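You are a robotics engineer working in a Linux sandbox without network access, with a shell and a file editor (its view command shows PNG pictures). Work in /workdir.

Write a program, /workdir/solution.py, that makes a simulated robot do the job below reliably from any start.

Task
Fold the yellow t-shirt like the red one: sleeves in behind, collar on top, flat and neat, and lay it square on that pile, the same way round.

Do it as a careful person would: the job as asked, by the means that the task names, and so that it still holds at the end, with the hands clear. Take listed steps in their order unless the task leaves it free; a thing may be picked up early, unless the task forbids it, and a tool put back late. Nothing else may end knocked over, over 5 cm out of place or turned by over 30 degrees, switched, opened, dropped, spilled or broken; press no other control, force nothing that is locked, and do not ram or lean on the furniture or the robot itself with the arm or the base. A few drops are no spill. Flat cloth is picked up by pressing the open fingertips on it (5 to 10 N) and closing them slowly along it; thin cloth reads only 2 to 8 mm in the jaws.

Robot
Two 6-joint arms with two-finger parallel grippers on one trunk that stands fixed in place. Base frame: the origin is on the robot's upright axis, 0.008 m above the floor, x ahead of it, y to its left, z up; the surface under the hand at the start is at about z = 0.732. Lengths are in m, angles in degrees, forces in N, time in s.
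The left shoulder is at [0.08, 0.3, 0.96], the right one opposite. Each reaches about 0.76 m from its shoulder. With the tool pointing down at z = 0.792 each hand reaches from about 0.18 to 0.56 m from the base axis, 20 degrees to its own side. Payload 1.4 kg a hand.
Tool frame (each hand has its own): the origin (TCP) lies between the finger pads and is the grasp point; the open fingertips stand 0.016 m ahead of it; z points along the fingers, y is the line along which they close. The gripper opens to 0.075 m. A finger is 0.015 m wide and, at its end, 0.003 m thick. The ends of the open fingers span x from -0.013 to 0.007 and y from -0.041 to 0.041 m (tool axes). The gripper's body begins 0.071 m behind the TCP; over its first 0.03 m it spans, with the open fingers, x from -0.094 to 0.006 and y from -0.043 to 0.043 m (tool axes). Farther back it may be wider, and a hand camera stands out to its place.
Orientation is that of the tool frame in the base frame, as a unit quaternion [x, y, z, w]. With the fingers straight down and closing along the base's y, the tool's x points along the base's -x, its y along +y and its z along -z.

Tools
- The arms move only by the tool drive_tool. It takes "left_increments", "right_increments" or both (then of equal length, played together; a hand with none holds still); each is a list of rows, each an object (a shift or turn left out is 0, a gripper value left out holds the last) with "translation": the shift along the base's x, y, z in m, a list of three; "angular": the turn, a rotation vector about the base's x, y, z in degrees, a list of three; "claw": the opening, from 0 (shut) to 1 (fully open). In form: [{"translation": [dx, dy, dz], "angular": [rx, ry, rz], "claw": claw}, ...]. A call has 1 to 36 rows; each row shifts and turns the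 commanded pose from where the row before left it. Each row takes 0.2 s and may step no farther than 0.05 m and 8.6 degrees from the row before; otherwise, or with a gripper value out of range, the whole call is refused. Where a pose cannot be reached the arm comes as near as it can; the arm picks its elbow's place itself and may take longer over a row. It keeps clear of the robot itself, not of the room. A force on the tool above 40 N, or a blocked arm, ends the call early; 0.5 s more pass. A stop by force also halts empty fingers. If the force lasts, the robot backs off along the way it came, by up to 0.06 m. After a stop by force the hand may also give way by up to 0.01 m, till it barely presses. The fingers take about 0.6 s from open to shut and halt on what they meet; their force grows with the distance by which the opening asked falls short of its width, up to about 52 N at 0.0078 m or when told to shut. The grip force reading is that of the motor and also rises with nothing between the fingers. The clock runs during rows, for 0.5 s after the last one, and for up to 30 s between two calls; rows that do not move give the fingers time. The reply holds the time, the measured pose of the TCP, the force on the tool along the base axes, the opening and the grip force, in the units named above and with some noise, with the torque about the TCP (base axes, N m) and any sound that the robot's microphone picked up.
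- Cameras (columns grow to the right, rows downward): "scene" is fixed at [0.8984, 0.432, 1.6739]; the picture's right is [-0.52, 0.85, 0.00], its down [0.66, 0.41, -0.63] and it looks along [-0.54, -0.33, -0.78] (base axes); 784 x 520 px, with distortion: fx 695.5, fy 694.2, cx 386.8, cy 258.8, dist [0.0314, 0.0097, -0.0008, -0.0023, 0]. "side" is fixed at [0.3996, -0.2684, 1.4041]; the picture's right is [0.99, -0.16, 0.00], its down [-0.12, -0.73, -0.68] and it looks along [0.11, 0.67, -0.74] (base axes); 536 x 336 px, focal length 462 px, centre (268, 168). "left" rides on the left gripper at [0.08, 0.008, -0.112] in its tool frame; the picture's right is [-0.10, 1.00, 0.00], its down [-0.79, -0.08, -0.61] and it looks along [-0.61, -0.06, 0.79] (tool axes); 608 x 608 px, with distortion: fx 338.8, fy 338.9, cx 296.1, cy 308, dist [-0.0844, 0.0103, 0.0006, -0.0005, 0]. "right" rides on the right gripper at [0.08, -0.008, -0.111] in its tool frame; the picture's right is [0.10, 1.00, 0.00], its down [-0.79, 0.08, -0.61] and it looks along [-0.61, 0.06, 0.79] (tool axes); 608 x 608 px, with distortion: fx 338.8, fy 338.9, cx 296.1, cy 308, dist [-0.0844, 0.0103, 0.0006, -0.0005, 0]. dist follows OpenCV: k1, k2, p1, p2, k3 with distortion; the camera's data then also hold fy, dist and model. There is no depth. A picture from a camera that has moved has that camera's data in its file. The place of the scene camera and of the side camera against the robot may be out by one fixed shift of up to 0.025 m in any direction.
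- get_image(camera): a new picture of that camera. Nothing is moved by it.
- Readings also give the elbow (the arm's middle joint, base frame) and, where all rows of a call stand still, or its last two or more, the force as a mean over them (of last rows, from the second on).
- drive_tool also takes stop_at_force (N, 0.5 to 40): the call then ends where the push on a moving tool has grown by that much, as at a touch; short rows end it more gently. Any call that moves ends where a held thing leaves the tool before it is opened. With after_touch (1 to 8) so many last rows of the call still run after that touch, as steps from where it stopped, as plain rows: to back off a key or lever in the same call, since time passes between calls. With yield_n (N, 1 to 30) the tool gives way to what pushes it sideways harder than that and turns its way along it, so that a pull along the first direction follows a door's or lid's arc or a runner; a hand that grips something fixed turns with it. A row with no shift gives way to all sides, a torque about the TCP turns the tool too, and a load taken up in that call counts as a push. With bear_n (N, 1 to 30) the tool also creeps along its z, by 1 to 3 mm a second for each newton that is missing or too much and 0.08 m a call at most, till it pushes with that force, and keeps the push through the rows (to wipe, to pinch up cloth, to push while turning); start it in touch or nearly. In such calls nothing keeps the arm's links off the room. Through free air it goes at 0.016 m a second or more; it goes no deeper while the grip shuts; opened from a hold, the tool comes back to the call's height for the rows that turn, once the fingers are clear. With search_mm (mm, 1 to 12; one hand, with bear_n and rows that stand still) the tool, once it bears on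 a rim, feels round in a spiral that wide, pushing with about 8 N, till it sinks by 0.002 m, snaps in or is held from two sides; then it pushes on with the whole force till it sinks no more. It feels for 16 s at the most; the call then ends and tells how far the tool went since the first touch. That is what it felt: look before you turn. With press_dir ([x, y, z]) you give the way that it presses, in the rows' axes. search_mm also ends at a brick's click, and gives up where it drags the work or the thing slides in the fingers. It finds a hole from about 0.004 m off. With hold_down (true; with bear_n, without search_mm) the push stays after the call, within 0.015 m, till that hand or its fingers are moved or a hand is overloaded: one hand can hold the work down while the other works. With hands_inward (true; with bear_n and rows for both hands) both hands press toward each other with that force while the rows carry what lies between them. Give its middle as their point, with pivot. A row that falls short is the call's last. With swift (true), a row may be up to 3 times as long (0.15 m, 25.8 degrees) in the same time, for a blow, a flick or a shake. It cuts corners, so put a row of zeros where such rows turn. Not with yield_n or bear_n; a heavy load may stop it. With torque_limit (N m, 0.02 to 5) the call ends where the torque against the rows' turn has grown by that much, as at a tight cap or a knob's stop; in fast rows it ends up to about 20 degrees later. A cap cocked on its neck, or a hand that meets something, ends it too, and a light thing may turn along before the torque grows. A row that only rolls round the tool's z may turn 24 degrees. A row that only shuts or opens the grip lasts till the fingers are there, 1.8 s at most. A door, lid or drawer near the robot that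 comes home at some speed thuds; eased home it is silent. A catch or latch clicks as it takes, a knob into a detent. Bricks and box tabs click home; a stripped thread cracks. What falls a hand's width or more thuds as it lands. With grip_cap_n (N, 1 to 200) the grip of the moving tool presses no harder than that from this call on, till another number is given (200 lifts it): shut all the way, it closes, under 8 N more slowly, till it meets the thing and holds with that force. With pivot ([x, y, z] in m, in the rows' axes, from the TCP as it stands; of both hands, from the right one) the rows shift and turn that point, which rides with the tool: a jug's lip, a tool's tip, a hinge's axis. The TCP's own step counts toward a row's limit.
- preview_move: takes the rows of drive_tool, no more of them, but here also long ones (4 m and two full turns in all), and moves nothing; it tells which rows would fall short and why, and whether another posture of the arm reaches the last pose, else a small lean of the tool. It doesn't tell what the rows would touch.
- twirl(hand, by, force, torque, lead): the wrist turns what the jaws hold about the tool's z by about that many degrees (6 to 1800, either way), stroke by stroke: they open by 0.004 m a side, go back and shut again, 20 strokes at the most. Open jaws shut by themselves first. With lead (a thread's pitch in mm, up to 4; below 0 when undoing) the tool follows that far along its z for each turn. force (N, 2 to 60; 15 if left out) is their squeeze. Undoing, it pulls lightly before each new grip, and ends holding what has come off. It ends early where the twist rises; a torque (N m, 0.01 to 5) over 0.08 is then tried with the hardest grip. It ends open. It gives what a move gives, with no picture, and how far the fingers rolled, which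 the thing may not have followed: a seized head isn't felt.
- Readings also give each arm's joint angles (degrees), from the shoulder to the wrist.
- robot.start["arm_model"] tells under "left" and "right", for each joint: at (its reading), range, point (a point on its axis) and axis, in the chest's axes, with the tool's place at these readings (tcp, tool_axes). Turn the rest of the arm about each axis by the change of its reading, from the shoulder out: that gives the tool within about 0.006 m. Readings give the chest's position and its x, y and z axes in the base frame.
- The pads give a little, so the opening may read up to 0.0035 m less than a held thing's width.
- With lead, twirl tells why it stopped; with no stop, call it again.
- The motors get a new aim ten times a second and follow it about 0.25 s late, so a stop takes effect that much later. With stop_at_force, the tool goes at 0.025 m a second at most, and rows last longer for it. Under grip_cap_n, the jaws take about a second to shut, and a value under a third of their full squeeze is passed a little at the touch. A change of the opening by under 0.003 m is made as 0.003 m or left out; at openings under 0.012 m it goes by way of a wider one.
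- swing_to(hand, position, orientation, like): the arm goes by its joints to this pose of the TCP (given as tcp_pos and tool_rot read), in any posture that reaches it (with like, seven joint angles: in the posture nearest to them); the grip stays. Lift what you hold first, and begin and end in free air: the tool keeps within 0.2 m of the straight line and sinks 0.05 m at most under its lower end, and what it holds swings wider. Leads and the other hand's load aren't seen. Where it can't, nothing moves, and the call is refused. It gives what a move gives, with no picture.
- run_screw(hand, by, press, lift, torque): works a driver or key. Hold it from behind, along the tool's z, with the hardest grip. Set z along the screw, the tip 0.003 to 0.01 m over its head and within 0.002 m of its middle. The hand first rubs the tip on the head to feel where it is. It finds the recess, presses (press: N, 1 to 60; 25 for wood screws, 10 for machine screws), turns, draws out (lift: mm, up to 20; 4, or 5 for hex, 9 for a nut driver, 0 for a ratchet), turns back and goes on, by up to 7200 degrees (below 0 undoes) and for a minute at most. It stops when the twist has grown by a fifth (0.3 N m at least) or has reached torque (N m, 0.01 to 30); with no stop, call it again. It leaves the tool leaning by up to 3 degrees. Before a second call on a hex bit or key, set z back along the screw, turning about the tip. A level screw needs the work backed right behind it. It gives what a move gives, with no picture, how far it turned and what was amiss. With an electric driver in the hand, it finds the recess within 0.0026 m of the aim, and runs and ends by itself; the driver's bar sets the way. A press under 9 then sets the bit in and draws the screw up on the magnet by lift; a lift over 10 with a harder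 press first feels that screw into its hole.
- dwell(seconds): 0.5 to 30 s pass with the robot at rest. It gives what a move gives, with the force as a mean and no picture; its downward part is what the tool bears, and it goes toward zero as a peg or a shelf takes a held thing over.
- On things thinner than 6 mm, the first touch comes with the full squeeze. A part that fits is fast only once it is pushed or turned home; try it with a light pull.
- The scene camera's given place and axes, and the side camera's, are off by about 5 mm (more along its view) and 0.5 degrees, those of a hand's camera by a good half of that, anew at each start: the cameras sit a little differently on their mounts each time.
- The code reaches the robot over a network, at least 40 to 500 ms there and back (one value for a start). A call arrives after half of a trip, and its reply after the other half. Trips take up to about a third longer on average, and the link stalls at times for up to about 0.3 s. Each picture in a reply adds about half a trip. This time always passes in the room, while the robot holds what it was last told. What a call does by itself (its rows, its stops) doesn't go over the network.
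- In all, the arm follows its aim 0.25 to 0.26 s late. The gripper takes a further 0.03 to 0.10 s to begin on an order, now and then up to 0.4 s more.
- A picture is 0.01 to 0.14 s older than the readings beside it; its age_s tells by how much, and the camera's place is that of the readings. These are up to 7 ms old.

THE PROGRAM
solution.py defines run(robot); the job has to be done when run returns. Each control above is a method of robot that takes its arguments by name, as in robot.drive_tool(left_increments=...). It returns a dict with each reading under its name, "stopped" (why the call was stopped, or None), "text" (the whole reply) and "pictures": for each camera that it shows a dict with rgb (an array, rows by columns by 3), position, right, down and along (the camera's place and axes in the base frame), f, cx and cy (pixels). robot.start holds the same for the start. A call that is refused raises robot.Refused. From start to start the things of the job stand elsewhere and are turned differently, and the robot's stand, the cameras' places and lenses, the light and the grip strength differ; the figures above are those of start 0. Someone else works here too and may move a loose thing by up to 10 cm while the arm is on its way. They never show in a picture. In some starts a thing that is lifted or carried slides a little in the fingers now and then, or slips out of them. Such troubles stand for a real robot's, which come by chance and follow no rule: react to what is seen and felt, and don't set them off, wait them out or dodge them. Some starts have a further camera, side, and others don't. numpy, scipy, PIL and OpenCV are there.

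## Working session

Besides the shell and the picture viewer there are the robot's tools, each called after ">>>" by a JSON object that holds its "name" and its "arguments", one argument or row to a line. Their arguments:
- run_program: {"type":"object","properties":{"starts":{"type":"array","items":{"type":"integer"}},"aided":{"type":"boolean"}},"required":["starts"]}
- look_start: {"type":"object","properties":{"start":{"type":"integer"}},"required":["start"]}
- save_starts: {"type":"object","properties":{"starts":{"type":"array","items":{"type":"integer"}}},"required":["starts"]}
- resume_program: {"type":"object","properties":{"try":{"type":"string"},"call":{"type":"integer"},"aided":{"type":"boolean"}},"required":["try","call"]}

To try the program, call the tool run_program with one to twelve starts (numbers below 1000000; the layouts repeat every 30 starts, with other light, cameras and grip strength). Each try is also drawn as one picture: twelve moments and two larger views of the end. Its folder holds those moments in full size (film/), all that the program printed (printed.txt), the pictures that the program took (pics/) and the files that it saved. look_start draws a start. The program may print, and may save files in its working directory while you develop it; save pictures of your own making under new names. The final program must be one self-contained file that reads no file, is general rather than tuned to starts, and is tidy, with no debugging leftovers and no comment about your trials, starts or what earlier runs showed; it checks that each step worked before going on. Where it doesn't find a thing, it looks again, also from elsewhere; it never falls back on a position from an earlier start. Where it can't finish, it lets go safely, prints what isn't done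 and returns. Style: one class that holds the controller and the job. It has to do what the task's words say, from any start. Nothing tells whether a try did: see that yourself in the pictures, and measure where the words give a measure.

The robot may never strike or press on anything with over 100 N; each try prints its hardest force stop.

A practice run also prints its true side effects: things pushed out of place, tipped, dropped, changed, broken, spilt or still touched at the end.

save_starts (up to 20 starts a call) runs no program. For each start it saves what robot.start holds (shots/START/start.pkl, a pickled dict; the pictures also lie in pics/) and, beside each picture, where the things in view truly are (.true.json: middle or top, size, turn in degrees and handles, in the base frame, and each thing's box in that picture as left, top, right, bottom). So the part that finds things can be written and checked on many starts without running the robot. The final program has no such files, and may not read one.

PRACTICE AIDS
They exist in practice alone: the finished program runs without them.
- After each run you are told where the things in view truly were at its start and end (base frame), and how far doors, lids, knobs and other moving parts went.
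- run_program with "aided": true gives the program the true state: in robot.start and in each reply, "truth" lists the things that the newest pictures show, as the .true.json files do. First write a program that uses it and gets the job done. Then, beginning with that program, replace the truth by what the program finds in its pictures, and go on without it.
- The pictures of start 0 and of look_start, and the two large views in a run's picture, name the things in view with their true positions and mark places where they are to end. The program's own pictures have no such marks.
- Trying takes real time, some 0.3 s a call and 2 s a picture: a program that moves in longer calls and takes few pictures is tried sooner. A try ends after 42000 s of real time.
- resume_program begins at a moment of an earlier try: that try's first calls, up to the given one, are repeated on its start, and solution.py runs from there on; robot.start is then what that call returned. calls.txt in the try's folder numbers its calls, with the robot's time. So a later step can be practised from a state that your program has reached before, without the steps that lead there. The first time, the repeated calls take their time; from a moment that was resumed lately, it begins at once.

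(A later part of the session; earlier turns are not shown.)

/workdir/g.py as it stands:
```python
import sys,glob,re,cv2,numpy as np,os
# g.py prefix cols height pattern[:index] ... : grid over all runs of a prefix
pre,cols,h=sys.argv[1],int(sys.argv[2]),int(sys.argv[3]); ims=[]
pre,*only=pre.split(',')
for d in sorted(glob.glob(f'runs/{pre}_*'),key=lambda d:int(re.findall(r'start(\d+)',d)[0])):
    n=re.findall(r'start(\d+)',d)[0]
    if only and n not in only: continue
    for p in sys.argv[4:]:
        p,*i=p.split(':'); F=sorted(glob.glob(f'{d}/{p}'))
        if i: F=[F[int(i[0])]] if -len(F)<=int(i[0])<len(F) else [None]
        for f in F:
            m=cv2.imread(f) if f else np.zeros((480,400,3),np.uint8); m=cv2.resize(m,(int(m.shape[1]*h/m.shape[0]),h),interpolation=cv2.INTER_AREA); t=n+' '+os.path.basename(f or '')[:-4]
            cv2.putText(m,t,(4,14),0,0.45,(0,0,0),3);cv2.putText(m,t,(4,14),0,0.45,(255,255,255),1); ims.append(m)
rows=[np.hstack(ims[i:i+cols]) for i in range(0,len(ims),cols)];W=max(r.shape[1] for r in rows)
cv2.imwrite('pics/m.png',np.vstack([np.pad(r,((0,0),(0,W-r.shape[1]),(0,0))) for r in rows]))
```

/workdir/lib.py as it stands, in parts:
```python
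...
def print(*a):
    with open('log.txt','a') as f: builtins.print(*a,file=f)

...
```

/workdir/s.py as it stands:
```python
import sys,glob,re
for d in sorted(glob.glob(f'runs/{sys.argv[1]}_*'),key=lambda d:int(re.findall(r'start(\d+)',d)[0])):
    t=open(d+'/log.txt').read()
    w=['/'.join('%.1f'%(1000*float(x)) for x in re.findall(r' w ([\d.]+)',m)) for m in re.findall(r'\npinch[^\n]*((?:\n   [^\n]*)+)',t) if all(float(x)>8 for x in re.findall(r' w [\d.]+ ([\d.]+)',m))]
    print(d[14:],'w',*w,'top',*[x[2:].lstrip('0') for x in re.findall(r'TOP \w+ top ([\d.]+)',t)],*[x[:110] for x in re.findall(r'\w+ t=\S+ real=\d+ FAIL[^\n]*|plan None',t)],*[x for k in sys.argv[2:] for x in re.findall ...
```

>>> {"name": "run_program", "arguments": {
  "starts": [60,61,62,64,65,66,68,70,72,73,76,78],
  "aided": true
}}

```text
start 60: the program ran to its end; ended at 212 s after 126 calls; force stops 0; side effects: none; picture: runs/015_start60/film.png
truly, at the start (base frame, m): yellow t-shirt middle [0.478, 0.166, 0.734], its own corners (two of the hem, then the upper outer ends) [[0.268, 0.023, 0.734], [0.278, 0.324, 0.734], [0.587, 0.393, 0.735], [0.571, -0.067, 0.735]], the middle of its top edge [0.658, 0.161, 0.734], 100% lying open; folded red t-shirt middle [0.531, -0.301, 0.762], turned -64.0 degrees; folded white t-shirt middle [0.532, -0.291, 0.742], turned -66.0 degrees
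truly, at the end (base frame, m): yellow t-shirt middle [0.526, -0.303, 0.79], its own corners (two of the hem, then the upper outer ends) [[0.596, -0.252, 0.784], [0.619, -0.284, 0.774], [0.529, -0.257, 0.783], [0.56, -0.337, 0.807]], the middle of its top edge [0.612, -0.263, 0.783], 26% lying open; folded red t-shirt middle [0.531, -0.301, 0.762], turned -64.0 degrees; folded white t-shirt middle [0.532, -0.291, 0.742], turned -66.0 degrees

start 61: the program ran to its end; ended at 225 s after 136 calls; force stops 0; side effects: none; picture: runs/015_start61/film.png
truly, at the start (base frame, m): yellow t-shirt middle [0.441, 0.044, 0.738], its own corners (two of the hem, then the upper outer ends) [[0.246, -0.119, 0.737], [0.228, 0.182, 0.738], [0.529, 0.279, 0.739], [0.556, -0.18, 0.739]], the middle of its top edge [0.621, 0.054, 0.737], 100% lying open; folded red t-shirt middle [0.324, -0.447, 0.766], turned -92.0 degrees; folded white t-shirt middle [0.329, -0.442, 0.746], turned -94.0 degrees
truly, at the end (base frame, m): yellow t-shirt middle [0.316, -0.442, 0.793], its own corners (two of the hem, then the upper outer ends) [[0.406, -0.419, 0.785], [0.403, -0.476, 0.778], [0.322, -0.398, 0.785], [0.336, -0.493, 0.805]], the middle of its top edge [0.414, -0.457, 0.786], 26% lying open; folded red t-shirt middle [0.324, -0.447, 0.766], turned -92.0 degrees; folded white t-shirt middle [0.329, -0.442, 0.746], turned -94.0 degrees

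start 62: the program ran to its end; ended at 184 s after 126 calls; force stops 0; side effects: none; picture: runs/015_start62/film.png
truly, at the start (base frame, m): yellow t-shirt middle [0.448, 0.079, 0.74], its own corners (two of the hem, then the upper outer ends) [[0.253, -0.084, 0.739], [0.234, 0.217, 0.74], [0.535, 0.315, 0.74], [0.563, -0.144, 0.74]], the middle of its top edge [0.628, 0.09, 0.739], 100% lying open; folded red t-shirt middle [0.545, -0.316, 0.768], turned -116.0 degrees; folded white t-shirt middle [0.546, -0.311, 0.747], turned -119.0 degrees
truly, at the end (base frame, m): yellow t-shirt middle [0.433, 0.067, 0.749], its own corners (two of the hem, then the upper outer ends) [[0.528, 0.061, 0.743], [0.518, 0.084, 0.741], [0.457, 0.03, 0.752], [0.448, 0.112, 0.747]], the middle of its top edge [0.53, 0.074, 0.739], 27% lying open; folded red t-shirt middle [0.563, -0.289, 0.768], turned -116.0 degrees; folded white t-shirt middle [0.548, -0.308, 0.747], turned -119.0 degrees

start 64: the program ran to its end; ended at 220 s after 119 calls; force stops 0; side effects: none; picture: runs/015_start64/film.png
truly, at the start (base frame, m): yellow t-shirt middle [0.422, 0.039, 0.747], its own corners (two of the hem, then the upper outer ends) [[0.243, -0.141, 0.747], [0.197, 0.157, 0.748], [0.487, 0.282, 0.748], [0.558, -0.173, 0.748]], the middle of its top edge [0.6, 0.067, 0.747], 100% lying open; folded red t-shirt middle [0.391, -0.372, 0.776], turned -114.0 degrees; folded white t-shirt middle [0.392, -0.368, 0.755], turned -117.0 degrees
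truly, at the end (base frame, m): yellow t-shirt middle [0.415, 0.036, 0.752], its own corners (two of the hem, then the upper outer ends) [[0.228, -0.013, 0.757], [0.227, 0.019, 0.761], [0.517, 0.011, 0.763], [0.506, 0.093, 0.756]], the middle of its top edge [0.589, 0.066, 0.747], 54% lying open; folded red t-shirt middle [0.391, -0.372, 0.776], turned -114.0 degrees; folded white t-shirt middle [0.392, -0.368, 0.755], turned -117.0 degrees
hem

start 65: the program ran to its end; ended at 225 s after 143 calls; force stops 0; side effects: none; picture: runs/015_start65/film.png
truly, at the start (base frame, m): yellow t-shirt middle [0.411, 0.12, 0.749], its own corners (two of the hem, then the upper outer ends) [[0.239, -0.067, 0.749], [0.182, 0.229, 0.75], [0.467, 0.365, 0.75], [0.554, -0.087, 0.75]], the middle of its top edge [0.588, 0.154, 0.749], 100% lying open; folded red t-shirt middle [0.386, -0.381, 0.778], turned -58.0 degrees; folded white t-shirt middle [0.386, -0.374, 0.757], turned -61.0 degrees
truly, at the end (base frame, m): yellow t-shirt middle [0.372, -0.392, 0.804], its own corners (two of the hem, then the upper outer ends) [[0.428, -0.347, 0.803], [0.466, -0.368, 0.789], [0.374, -0.344, 0.8], [0.413, -0.422, 0.811]], the middle of its top edge [0.457, -0.346, 0.789], 27% lying open; folded red t-shirt middle [0.385, -0.381, 0.778], turned -58.0 degrees; folded white t-shirt middle [0.386, -0.374, 0.757], turned -61.0 degrees

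start 66: the program ran to its end; ended at 233 s after 146 calls; force stops 0; side effects: none; picture: runs/015_start66/film.png
truly, at the start (base frame, m): yellow t-shirt middle [0.469, -0.093, 0.733], its own corners (two of the hem, then the upper outer ends) [[0.236, -0.195, 0.733], [0.303, 0.099, 0.733], [0.619, 0.109, 0.734], [0.517, -0.34, 0.734]], the middle of its top edge [0.645, -0.133, 0.733], 100% lying open; folded red t-shirt middle [0.344, -0.508, 0.761], turned -122.0 degrees; folded white t-shirt middle [0.346, -0.507, 0.741], turned -124.0 degrees
truly, at the end (base frame, m): yellow t-shirt middle [0.332, -0.491, 0.789], its own corners (two of the hem, then the upper outer ends) [[0.425, -0.519, 0.781], [0.38, -0.545, 0.773], [0.373, -0.447, 0.785], [0.315, -0.546, 0.8]], the middle of its top edge [0.405, -0.556, 0.775], 26% lying open; folded red t-shirt middle [0.344, -0.508, 0.761], turned -122.0 degrees; folded white t-shirt middle [0.346, -0.507, 0.741], turned -124.0 degrees

start 68: the program ran to its end; ended at 238 s after 133 calls; force stops 0; side effects: none; picture: runs/015_start68/film.png
truly, at the start (base frame, m): yellow t-shirt middle [0.432, -0.118, 0.739], its own corners (two of the hem, then the upper outer ends) [[0.189, -0.195, 0.739], [0.286, 0.091, 0.739], [0.601, 0.068, 0.74], [0.454, -0.368, 0.74]], the middle of its top edge [0.602, -0.175, 0.739], 100% lying open; folded red t-shirt middle [0.431, -0.512, 0.767], turned -61.0 degrees; folded white t-shirt middle [0.43, -0.509, 0.747], turned -63.0 degrees
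truly, at the end (base frame, m): yellow t-shirt middle [0.432, -0.504, 0.794], its own corners (two of the hem, then the upper outer ends) [[0.488, -0.446, 0.792], [0.532, -0.474, 0.784], [0.496, -0.487, 0.788], [0.463, -0.537, 0.811]], the middle of its top edge [0.511, -0.464, 0.795], 24% lying open; folded red t-shirt middle [0.431, -0.512, 0.767], turned -61.0 degrees; folded white t-shirt middle [0.43, -0.509, 0.747], turned -63.0 degrees; lint roller middle [0.709, -0.697, 0.763], turned -97.0 degrees

start 70: the program ran to its end; ended at 213 s after 126 calls; force stops 0; side effects: none; picture: runs/015_start70/film.png
truly, at the start (base frame, m): yellow t-shirt middle [0.483, -0.016, 0.743], its own corners (two of the hem, then the upper outer ends) [[0.273, -0.16, 0.743], [0.284, 0.141, 0.744], [0.592, 0.211, 0.744], [0.577, -0.249, 0.744]], the middle of its top edge [0.663, -0.022, 0.743], 100% lying open; folded red t-shirt middle [0.503, -0.448, 0.771], turned -56.0 degrees; folded white t-shirt middle [0.503, -0.446, 0.751], turned -59.0 degrees
truly, at the end (base frame, m): yellow t-shirt middle [0.499, -0.453, 0.798], its own corners (two of the hem, then the upper outer ends) [[0.553, -0.381, 0.787], [0.559, -0.439, 0.783], [0.493, -0.403, 0.791], [0.536, -0.479, 0.812]], the middle of its top edge [0.574, -0.398, 0.783], 28% lying open; folded red t-shirt middle [0.503, -0.448, 0.771], turned -56.0 degrees; folded white t-shirt middle [0.503, -0.446, 0.751], turned -59.0 degrees

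start 72: the program ran to its end; ended at 184 s after 126 calls; force stops 0; side effects: none; picture: runs/015_start72/film.png
truly, at the start (base frame, m): yellow t-shirt middle [0.398, 0.018, 0.75], its own corners (two of the hem, then the upper outer ends) [[0.203, -0.145, 0.75], [0.184, 0.156, 0.75], [0.485, 0.254, 0.751], [0.513, -0.205, 0.751]], the middle of its top edge [0.578, 0.029, 0.75], 100% lying open; folded red t-shirt middle [0.271, -0.335, 0.778], turned -95.0 degrees; folded white t-shirt middle [0.276, -0.33, 0.758], turned -97.0 degrees
truly, at the end (base frame, m): yellow t-shirt middle [0.403, 0.013, 0.755], its own corners (two of the hem, then the upper outer ends) [[0.208, -0.01, 0.755], [0.211, 0.025, 0.76], [0.496, -0.025, 0.767], [0.495, 0.051, 0.755]], the middle of its top edge [0.581, 0.015, 0.75], 53% lying open; folded red t-shirt middle [0.271, -0.335, 0.778], turned -95.0 degrees; folded white t-shirt middle [0.276, -0.33, 0.758], turned -97.0 degrees
hem

start 73: the program ran to its end; ended at 231 s after 128 calls; force stops 0; side effects: none; picture: runs/015_start73/film.png
truly, at the start (base frame, m): yellow t-shirt middle [0.408, 0.089, 0.742], its own corners (two of the hem, then the upper outer ends) [[0.206, -0.065, 0.741], [0.2, 0.236, 0.742], [0.505, 0.321, 0.743], [0.513, -0.139, 0.743]], the middle of its top edge [0.588, 0.093, 0.741], 100% lying open; folded red t-shirt middle [0.492, -0.323, 0.77], turned -116.0 degrees; folded white t-shirt middle [0.494, -0.32, 0.75], turned -119.0 degrees
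truly, at the end (base frame, m): yellow t-shirt middle [0.415, 0.093, 0.747], its own corners (two of the hem, then the upper outer ends) [[0.226, 0.074, 0.754], [0.273, 0.128, 0.752], [0.509, 0.057, 0.756], [0.509, 0.139, 0.752]], the middle of its top edge [0.59, 0.093, 0.741], 53% lying open; folded red t-shirt middle [0.492, -0.323, 0.77], turned -116.0 degrees; folded white t-shirt middle [0.494, -0.32, 0.75], turned -119.0 degrees
hem

start 76: the program ran to its end; ended at 210 s after 126 calls; force stops 0; side effects: none; picture: runs/015_start76/film.png
truly, at the start (base frame, m): yellow t-shirt middle [0.454, -0.002, 0.743], its own corners (two of the hem, then the upper outer ends) [[0.24, -0.14, 0.743], [0.259, 0.161, 0.744], [0.569, 0.222, 0.744], [0.541, -0.238, 0.744]], the middle of its top edge [0.634, -0.013, 0.743], 100% lying open; folded red t-shirt middle [0.462, -0.487, 0.771], turned -56.0 degrees; folded white t-shirt middle [0.461, -0.486, 0.751], turned -58.0 degrees
truly, at the end (base frame, m): yellow t-shirt middle [0.457, -0.499, 0.797], its own corners (two of the hem, then the upper outer ends) [[0.517, -0.432, 0.8], [0.528, -0.439, 0.783], [0.458, -0.456, 0.794], [0.499, -0.527, 0.797]], the middle of its top edge [0.537, -0.449, 0.796], 26% lying open; folded red t-shirt middle [0.462, -0.487, 0.771], turned -56.0 degrees; folded white t-shirt middle [0.461, -0.486, 0.751], turned -58.0 degrees; lint roller middle [0.779, -0.597, 0.767], turned -94.0 degrees

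start 78: the program ran to its end; ended at 317 s after 159 calls; force stops 0; side effects: none; picture: runs/015_start78/film.png
truly, at the start (base frame, m): yellow t-shirt middle [0.387, 0.123, 0.743], its own corners (two of the hem, then the upper outer ends) [[0.197, -0.046, 0.743], [0.169, 0.254, 0.743], [0.466, 0.362, 0.744], [0.509, -0.097, 0.744]], the middle of its top edge [0.566, 0.14, 0.743], 100% lying open; folded red t-shirt middle [0.268, -0.369, 0.771], turned -87.0 degrees; folded white t-shirt middle [0.274, -0.364, 0.751], turned -90.0 degrees
truly, at the end (base frame, m): yellow t-shirt middle [0.259, -0.369, 0.791], its own corners (two of the hem, then the upper outer ends) [[0.343, -0.341, 0.791], [0.334, -0.463, 0.743], [0.277, -0.329, 0.79], [0.277, -0.404, 0.797]], the middle of its top edge [0.361, -0.366, 0.784], 30% lying open; folded red t-shirt middle [0.272, -0.338, 0.771], turned -93.0 degrees; folded white t-shirt middle [0.274, -0.364, 0.751], turned -90.0 degrees
```

```bash
cd /workdir && python3 s.py 015 PILE SIDE DRAW MID PACKET CARRY HELD END | sed 's/  */ /g; s/0\.0/.0/g' && python3 g.py 015 9 260 'T*sleeve*:-1' 'T*packet*:0' 'T*end*:0'
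```

```text
60 w 4.6 1.9 2.7 top 26 27 32 35 135 39 39 86 PILE [0. .002] 0.6 [0.184 0.174] table .0011 SIDE [78 83 82 79 82] SIDE [75 80 89 92 95] MID .035 -.002 0.184 PACKET [0.198 0.173] -0.5 CARRY 0 28 20 HELD .0072 END [11 -3] 7 [189 184] [ -91 100 -102 85]
61 w 2.5 2.9 0.4 1.9 top 26 22 29 35 135 35 35 83 PILE [0. .004] 0.3 [0.185 0.173] table .0008 SIDE [85 87 85 84 87] SIDE [89 90 86 87 85] MID .034 .001 0.169 PACKET [0.2 0.175] -2.2 CARRY 0 28 20 HELD .0088 END [6 5] 0 [191 176] [-90 101 -83 93]
62 w 3.0 2.4 3.0 2.4 3.0/2.7 top 25 22 32 26 136 40 40 40 travel t=166.8 real=1057 FAIL None["row 13 (row 13: the arm can't take that pose from this posture; short by 0 carry t=167.7 real=1058 FAIL None["row 1 (row 1: the arm can't take that pose from this posture; short by .03 carry t=169.0 real=1059 FAIL None["row 1 (row 1: the arm can't take that pose from this posture; short by .03 PILE [-0. .004] -0.6 [0.183 0.173] table .0007 SIDE [79 85 84 87 91] SIDE [79 87 91 93 94] MID .033 -.009 0.183 PACKET [0.309 0.199] 17.2 CARRY 55 90 20 HELD .067 END [252 227] 32 [ 28 175] [197 300 149 308]
64 w 2.4 2.7 3.3 1.8 top 27 23 27 24 pinch t=179.4 real=915 FAIL None["row 2 (row 2: the arm would meet the robot's body; short by .009 m and .0 pinch t=194.1 real=1000 FAIL None["row 3 (row 3: the arm would meet the robot's body; short by .008 m and .0 travel t=203.7 real=1010 FAIL None["row 12 (row 12: the arm would meet the robot's body; short by .01 m and 3 travel t=213.5 real=1020 FAIL None["row 12 (row 12: the arm would meet the robot's body; short by .01 m and 3 PILE [-.001 .005] -0.6 [0.187 0.175] table .0005 SIDE [85 88 88 85 90] SIDE [82 86 87 89 88]
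65 w 2.7 1.7 2.7 top 26 25 28 28 23 141 44 44 80 pinch t=160.1 real=884 FAIL None["row 4 (row 4: the arm would meet the robot's body; short by .005 m and 1.0 PILE [.001 .001] 0.3 [0.186 0.174] table .0005 SIDE [78 87 87 87 89] SIDE [91 90 90 92 95] DRAW .035 [ .022 -.003] .0 MID .032 .003 0.182 PACKET [0.199 0.179] -3.6 CARRY 0 28 20 HELD .0075 END [-8 -6] 2 [187 187] [-104 87 -100 86]
66 w 4.7 .0 2.2 2.2 .0 2.9 2.2/2.9 top 24 19 29 33 131 38 38 84 PILE [-.001 .006] -.0 [0.184 0.173] table .0032 SIDE [84 84 80 80 79] SIDE [ 94 103 91 88 82] MID .036 -.001 0.167 PACKET [0.193 0.171] 1.2 CARRY 20 28 20 HELD .0079 END [-6 6] -5 [191 176] [-107 92 -84 92]
68 w 2.2 1.7 2.5 2.5 3.4/3.5 top 29 27 30 28 29 134 34 34 87 PILE [.001 .002] 0.7 [0.186 0.175] table .0009 SIDE [78 84 87 89 89] SIDE [ 98 104 97 96 93] DRAW .025 [ .011 -.002] 0.9 MID .029 .0 0.189 PACKET [0.199 0.184] -0.6 CARRY 0 28 20 HELD .0078 END [5 0] 4 [193 175] [-97 104 -82 88]
70 w 2.9 1.8 2.2 0.6 2.2/2.8 top 26 24 27 25 135 41 41 81 PILE [.001 .002] 0.4 [0.185 0.173] table .0008 SIDE [81 86 84 84 87] SIDE [86 92 93 96 97] MID .028 -.008 0.184 PACKET [0.2 0.184] -4.8 CARRY 0 28 20 HELD .0078 END [ 6 -7] 4 [185 202] [ -92 95 -110 93]
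72 w 3.0 top 34 35 29 29 28 pinch t=152.5 real=857 FAIL None["row 1 (row 1: the arm would meet the robot's body; short by .011 m and .0 pinch t=164.1 real=897 FAIL None["row 3 (row 3: the arm would meet the robot's body; short by .008 m and .0 travel t=171.7 real=905 FAIL None["row 12 (row 12: the arm would meet the robot's body; short by .009 m and 3 travel t=179.3 real=913 FAIL None["row 12 (row 12: the arm would meet the robot's body; short by .004 m and 1 PILE [-.001 .004] 1.7 [0.182 0.174] table .001 SIDE [84 82 80 84 89] SIDE [87 93 93 90 84] DRAW .035 [ .021 -.001] -1.0
73 w 2.4 1.9 2.0 1.9 top 26 23 28 24 24 pinch t=189.1 real=940 FAIL None["row 1 (row 1: the arm would meet the robot's body; short by .012 m and .0 pinch t=192.1 real=973 FAIL None["row 3 (row 3: the arm would meet the robot's body; short by .004 m and .0 pinch t=203.8 real=1033 FAIL None["row 3 (row 3: the arm would meet the robot's body; short by .009 m and .0 pinch t=214.5 real=1043 FAIL None["row 3 (row 3: the arm would meet the robot's body; short by .004 m and .0 pinch t=225.4 real=1053 FAIL None["row 3 (row 3: the arm would meet the robot's body; short by .005 m and .0 PILE [-.004 .004] -0.6 [0.183 0.173] table .0014 SIDE [79 81 82 83 87] SIDE [100 97 97 94 95] DRAW .035 [ .016 -.005] 0.6
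76 w 2.9 2.2 2.2 1.8 2.2/3.2 top 26 21 31 25 135 35 35 81 PILE [0. .003] 0.8 [0.185 0.174] table .0014 SIDE [77 80 80 81 86] SIDE [85 91 92 93 99] MID .033 .002 0.185 PACKET [0.196 0.176] 0.3 CARRY 0 28 20 HELD .0086 END [ -4 -12] 0 [192 177] [-100 92 -100 77]
78 w 1.9 1.9 1.5 2.7/2.7 top 27 24 28 28 27 131 40 40 75 pinch t=205.1 real=1049 FAIL None["row 2 (row 2: the arm would meet the robot's body; short by .007 m and .0 pinch t=221.9 real=1141 FAIL None["row 1 (row 1: the arm would meet the robot's body; short by .006 m and .0 pinch t=237.6 real=1185 FAIL None["row 3 (row 3: the arm would meet the robot's body; short by .01 m and .0 PILE [.001 .002] -1.3 [0.185 0.173] table .0019 SIDE [84 87 81 80 80] SIDE [ 98 102 97 99 98] DRAW .065 [ .052 -.007] .0 MID .032 .003 0.175 PACKET [0.202 0.181] 0.3 CARRY 5 28 24 HELD .0068 END [ -3 -33] 3 [194 194] [-105 96 -130 63]
```

View /workdir/pics/m.png

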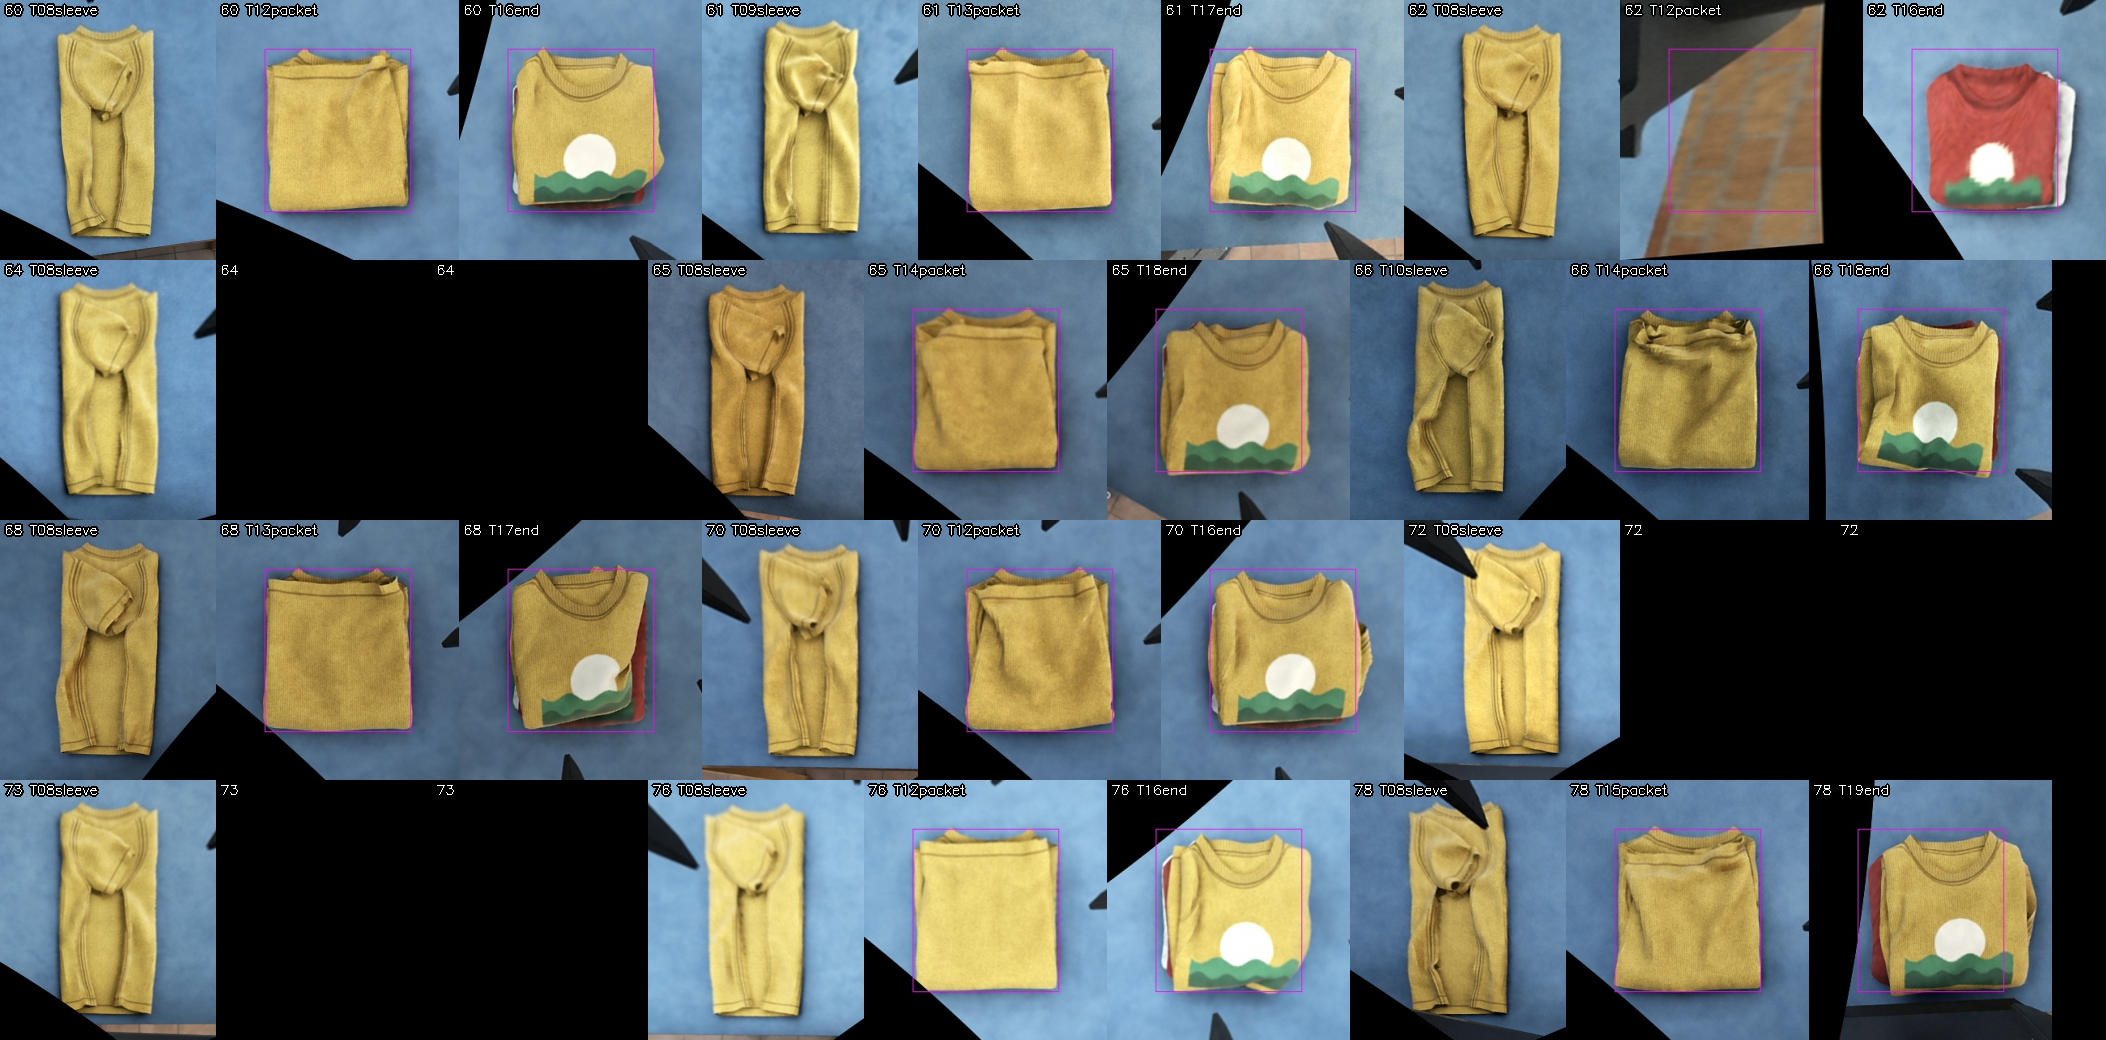

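```bash
cd /workdir && for n in 64 72 73 78 65; do echo == $n; grep -B7 -A2 "robot's body" runs/015_start$n/log.txt | grep -A2 -E "^plan|robot's" | grep -v -E '^--|^travel t=[0-9. =a-z]*$' | sed 's/  */ /g; s/F \[.*q/q/; s/FAIL.*short/short/' | head -6 | grep -v -n XXX | sed -n '1p;3,5p'; done; grep -A12 HELD runs/015_start78/log.txt | grep -v SNAP | sed 's/  */ /g'; for n in 60 61 65 66 68 70 76; do grep -A8 HELD runs/015_start$n/log.txt | grep -v SNAP | sed -n 5p | sed 's/  */ /g'; done; python3 g.py 015,60,61,68,70,78,76 8 250 '*held*' '*hang_right*' '*hang_scene*' '*laid_right*'
```

```text
== 64
1:plan [[[-101.0, 40.0, 0.0], [-71.0, 40.0, 0.0]], [[109.0, 25.0, 0.0], [89.0, 25.0, 0.0]]]
3:pinch t=179.4 real=915 short by 0.009 m and 0.0 degrees)"]
4: l [0.2068 0.0605 0.0206] err [-8.8 4.8 -3.2] [ 0.3 -0. 0.6] q [ 43 13 152 -7 57 -52]
5: r [ 0.2235 -0.0543 0.0101] err [-16. -6.4 -11.8] [ 0.2 -0.1 -0.1] q [ 46 21 135 15 67 -61]
== 72
1:plan [[[-109.0, 40.0, 0.0], [-79.0, 40.0, 0.0]], [[111.0, 45.0, 0.0], [81.0, 45.0, 0.0]]]
3:pinch t=152.5 real=857 short by 0.006 m and 0.0 degrees)"]
4: l [0.2019 0.0699 0.0335] err [-17.4 8.5 9.7] [ 0.2 -0.4 0.5] q [ 40 8 150 4 51 -61]
5: r [ 0.2041 -0.0518 0.0295] err [-16.7 -9.6 5.2] [-0.1 0.3 -0.4] q [ 41 12 150 -2 46 -61]
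== 73
1:plan [[[-107.0, 55.0, 0.0], [-77.0, 55.0, 0.0]], [[113.0, 45.0, 0.0], [83.0, 45.0, 0.0]]]
3:pinch t=189.1 real=940 short by 0.012 m and 0.0 degrees)"]
4: l [0.2054 0.1511 0.0384] err [-14.6 9.5 13. ] [ 0.5 -0.1 0.6] q [ 11 12 157 16 35 -101]
5: r [0.2103 0.0248 0.0368] err [-13.8 -8. 12.5] [-0.1 -0.2 0.1] q [ 54 21 137 -9 55 -48]
== 78
1:plan [[[-98.0, 55.0, 0.0], [-68.0, 55.0, 0.0]], [[112.0, 25.0, 0.0], [92.0, 25.0, -10.0]]]
3:pinch t=205.1 real=1049 short by 0.007 m and 0.0 degrees)"]
4: l [0.2069 0.1508 0.0188] err [-13.6 8.9 -6.5] [0.4 0.1 1. ] q [ 11 16 162 0 37 -84]
5: r [0.2349 0.0221 0.0112] err [-13.4 -7.3 -10.6] [ 0.7 -0.2 0.1] q [ 54 31 119 19 68 -55]
== 65
1:plan [[[-98.0, 45.0, 0.0], [-68.0, 45.0, 0.0]], [[112.0, 25.0, 0.0], [92.0, 25.0, -10.0]]]
3:pinch t=160.1 real=884 short by 0.005 m and 1.0 degrees)"]
4: l [0.2099 0.1403 0.0121] err [-17. 5.4 -12.2] [ 0. -0.1 0.5] q [ 20 9 162 -4 44 -74]
5: r [0.2328 0.025 0.0092] err [-14.7 -7.2 -12.6] [ 0.8 -0.1 -0.1] q [ 56 30 120 16 69 -53]
HELD 0.0068
<lambda> t=298.6 real=1894 
 r [ 0.2726 -0.389 0.2225] err [-5. 1.3 -7.2] [1.4 0.1 0.5] F [-0.8, 0.8, -1.2] w 0.0065 34.1 q [-20 -1 106 75 86 -21]
<lambda> t=304.6 real=2009 
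 r [ 0.2728 -0.3043 0.0601] err [-2.3 -0.7 -3.9] [1.1 0.1 0.2] F [-0.6, -1.5, 2.7] w 0.0065 33.5 q [ 33 47 114 67 144 50]
carry t=309.4 real=2074 
 r [ 0.2643 -0.2489 0.1136] err [-4.4 0.1 -8.6] [0.8 0.7 0.4] F [0.8, 1.3, -0.8] w 0.0403 0.1 q [ 45 36 112 81 141 74]
travel t=314.5 real=2078 
 r [ 0.2237 -0.4101 0.2333] err [-5.8 0.4 -8. ] [-0.4 -0.2 0.1] F [-0.4, 1.5, -1.6] w 0.0749 0.1 q [-54 -10 115 80 74 55]
look 7 0.33 -90
TOP end top 0.075 0.3 [[0.035, -0.436], [0.001, -0.553], [-0.028, -0.41], [-0.043, -0.484], [0.047, -0.464]]
 r [ 0.5309 -0.2493 0.0579] err [ 3.5 0.8 -6.1] [ 1. 0. -0.2] F [-3.6, -5.0, 1.7] w 0.0072 29.7 q [ 28 68 66 48 160 7]
 r [ 0.3565 -0.4033 0.0635] err [ 1.4 -1.5 -0.5] [ 0.2 -0.6 0. ] F [-3.2, -2.2, 0.7] w 0.0084 16.7 q [ 11 53 101 59 156 34]
 r [ 0.3542 -0.3293 0.0538] err [ -5.2 -7.2 -10.2] [ 1.5 0.8 -1.6] F [-0.1, -2.3, 2.0] w 0.0071 13.5 q [ 29 37 133 9 158 -3]
 r [ 0.3749 -0.4746 0.0594] err [-2.6 1.5 -4.6] [ 0.1 -0.6 -0.6] F [-3.1, -2.2, 1.6] w 0.0076 40.4 q [ -1 59 89 60 158 27]
 r [ 0.4159 -0.446 0.0606] err [ 1. -0.4 -3.4] [ 0.2 -0.4 0.5] F [0.5, -0.6, 0.4] w 0.0075 10.9 q [ 4 42 141 -54 147 -54]
 r [ 0.4812 -0.4038 0.0581] err [-1.7 -1.7 -5.9] [0.2 0.3 0.1] F [0.9, -0.2, -1.6] w 0.007 33.6 q [ 11 46 124 -38 150 -54]
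 r [ 0.4661 -0.4586 0.061 ] err [ 0.3 -0.6 -3. ] [0.4 0.5 0.3] F [0.3, -0.2, 1.5] w 0.0079 52.2 q [ 1 44 133 -54 140 -65]
```

View /workdir/pics/m.png

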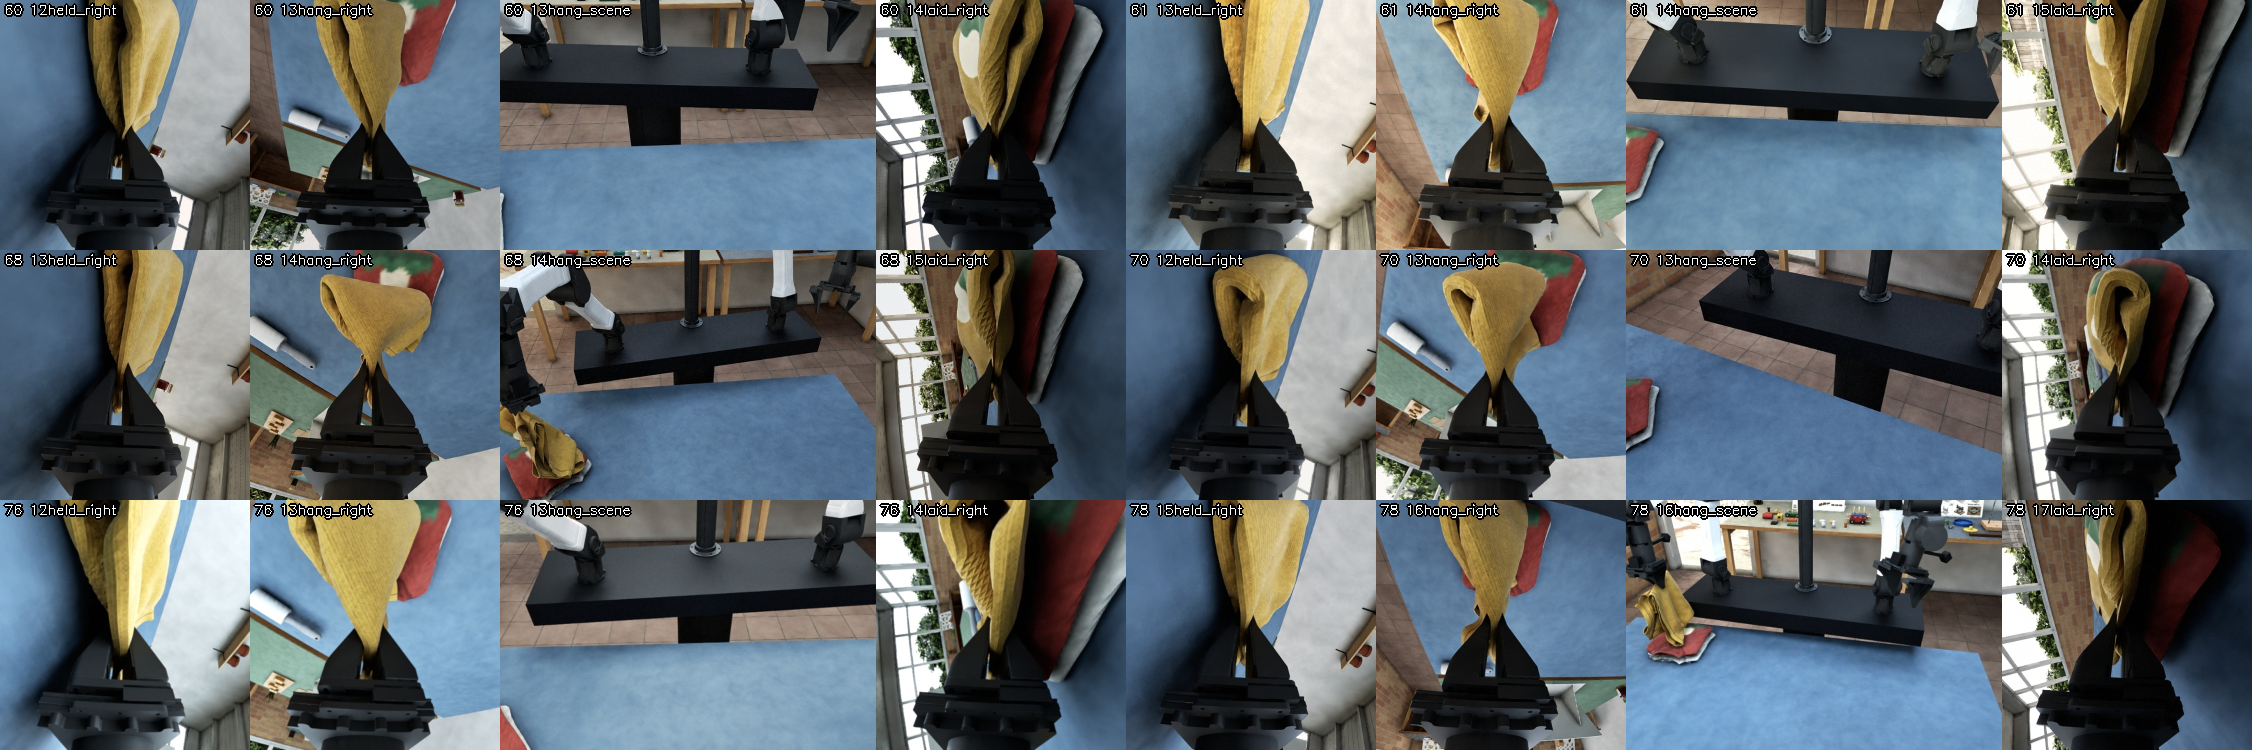

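```bash
cd /workdir && cat > solution.py <<'E'
import numpy as np
def run(robot):
    P=lambda r:print(r['left_tcp_pos'],r['right_tcp_pos'],r['stopped'],{k:v for k,v in r.items() if 'reach' in k or 'comm' in k or 'row' in k})
    T=lambda *a:{'translation':list(a)}
    wig=lambda:robot.drive_tool(left_increments=[T(0,0,-.03),T(0,0,.03)],right_increments=[T(0,0,-.03),T(0,0,.03)])
    robot.drive_tool(left_increments=[T(0,0,-.03)]*2,right_increments=[T(0.02,-0.03,-.03)]*2)
    P(wig())
    r=robot.drive_tool(left_increments=[T(0.04,0,0)]*10,right_increments=[T(0,-0.01,0)]*10);P(r);print([l for l in r['text'].split('\n') if not l.startswith(('left','right','chest'))])
    import re;k=int(re.search(r'row (\d+)',r['text'])[1])
    robot.drive_tool(left_increments=[T(-0.04,0,0)]*k,right_increments=[T(0,0.01,0)]*k);P(wig())
    raise SystemExit
E
```

```text
(no output)
```

>>> {"name": "run_program", "arguments": {
  "starts": [0],
  "aided": true
}}

```text
start 0: the program ran to its end; ended at 6 s after 5 calls; force stops 0; side effects: none; picture: runs/016_start0/film.png
truly, at the start (base frame, m): yellow t-shirt middle [0.478, 0.166, 0.735], its own corners (two of the hem, then the upper outer ends) [[0.268, 0.023, 0.734], [0.278, 0.324, 0.735], [0.587, 0.393, 0.735], [0.571, -0.067, 0.735]], the middle of its top edge [0.658, 0.161, 0.734], 100% lying open; folded red t-shirt middle [0.531, -0.301, 0.763], turned -64.0 degrees; folded white t-shirt middle [0.532, -0.291, 0.742], turned -66.0 degrees
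truly, at the end (base frame, m): yellow t-shirt middle [0.478, 0.166, 0.735], its own corners (two of the hem, then the upper outer ends) [[0.268, 0.023, 0.734], [0.278, 0.324, 0.735], [0.587, 0.393, 0.735], [0.571, -0.067, 0.735]], the middle of its top edge [0.658, 0.161, 0.734], 100% lying open; folded red t-shirt middle [0.531, -0.301, 0.763], turned -64.0 degrees; folded white t-shirt middle [0.532, -0.291, 0.742], turned -66.0 degrees
[0.3747, 0.3015, 0.8801] [0.3081, -0.1011, 0.8772] None {}
[0.524, 0.3001, 0.8891] [0.3112, -0.1384, 0.8835] None {'left hand out of reach, approached as far as the arm can': 'row 4 (row 4: joint 4 at its end (1 is at the shoulder); short by 0.017 m and 0.0 degrees)'}
['t: 3.6']
[0.3584, 0.3012, 0.8763] [0.3084, -0.1026, 0.8783] None {}
```

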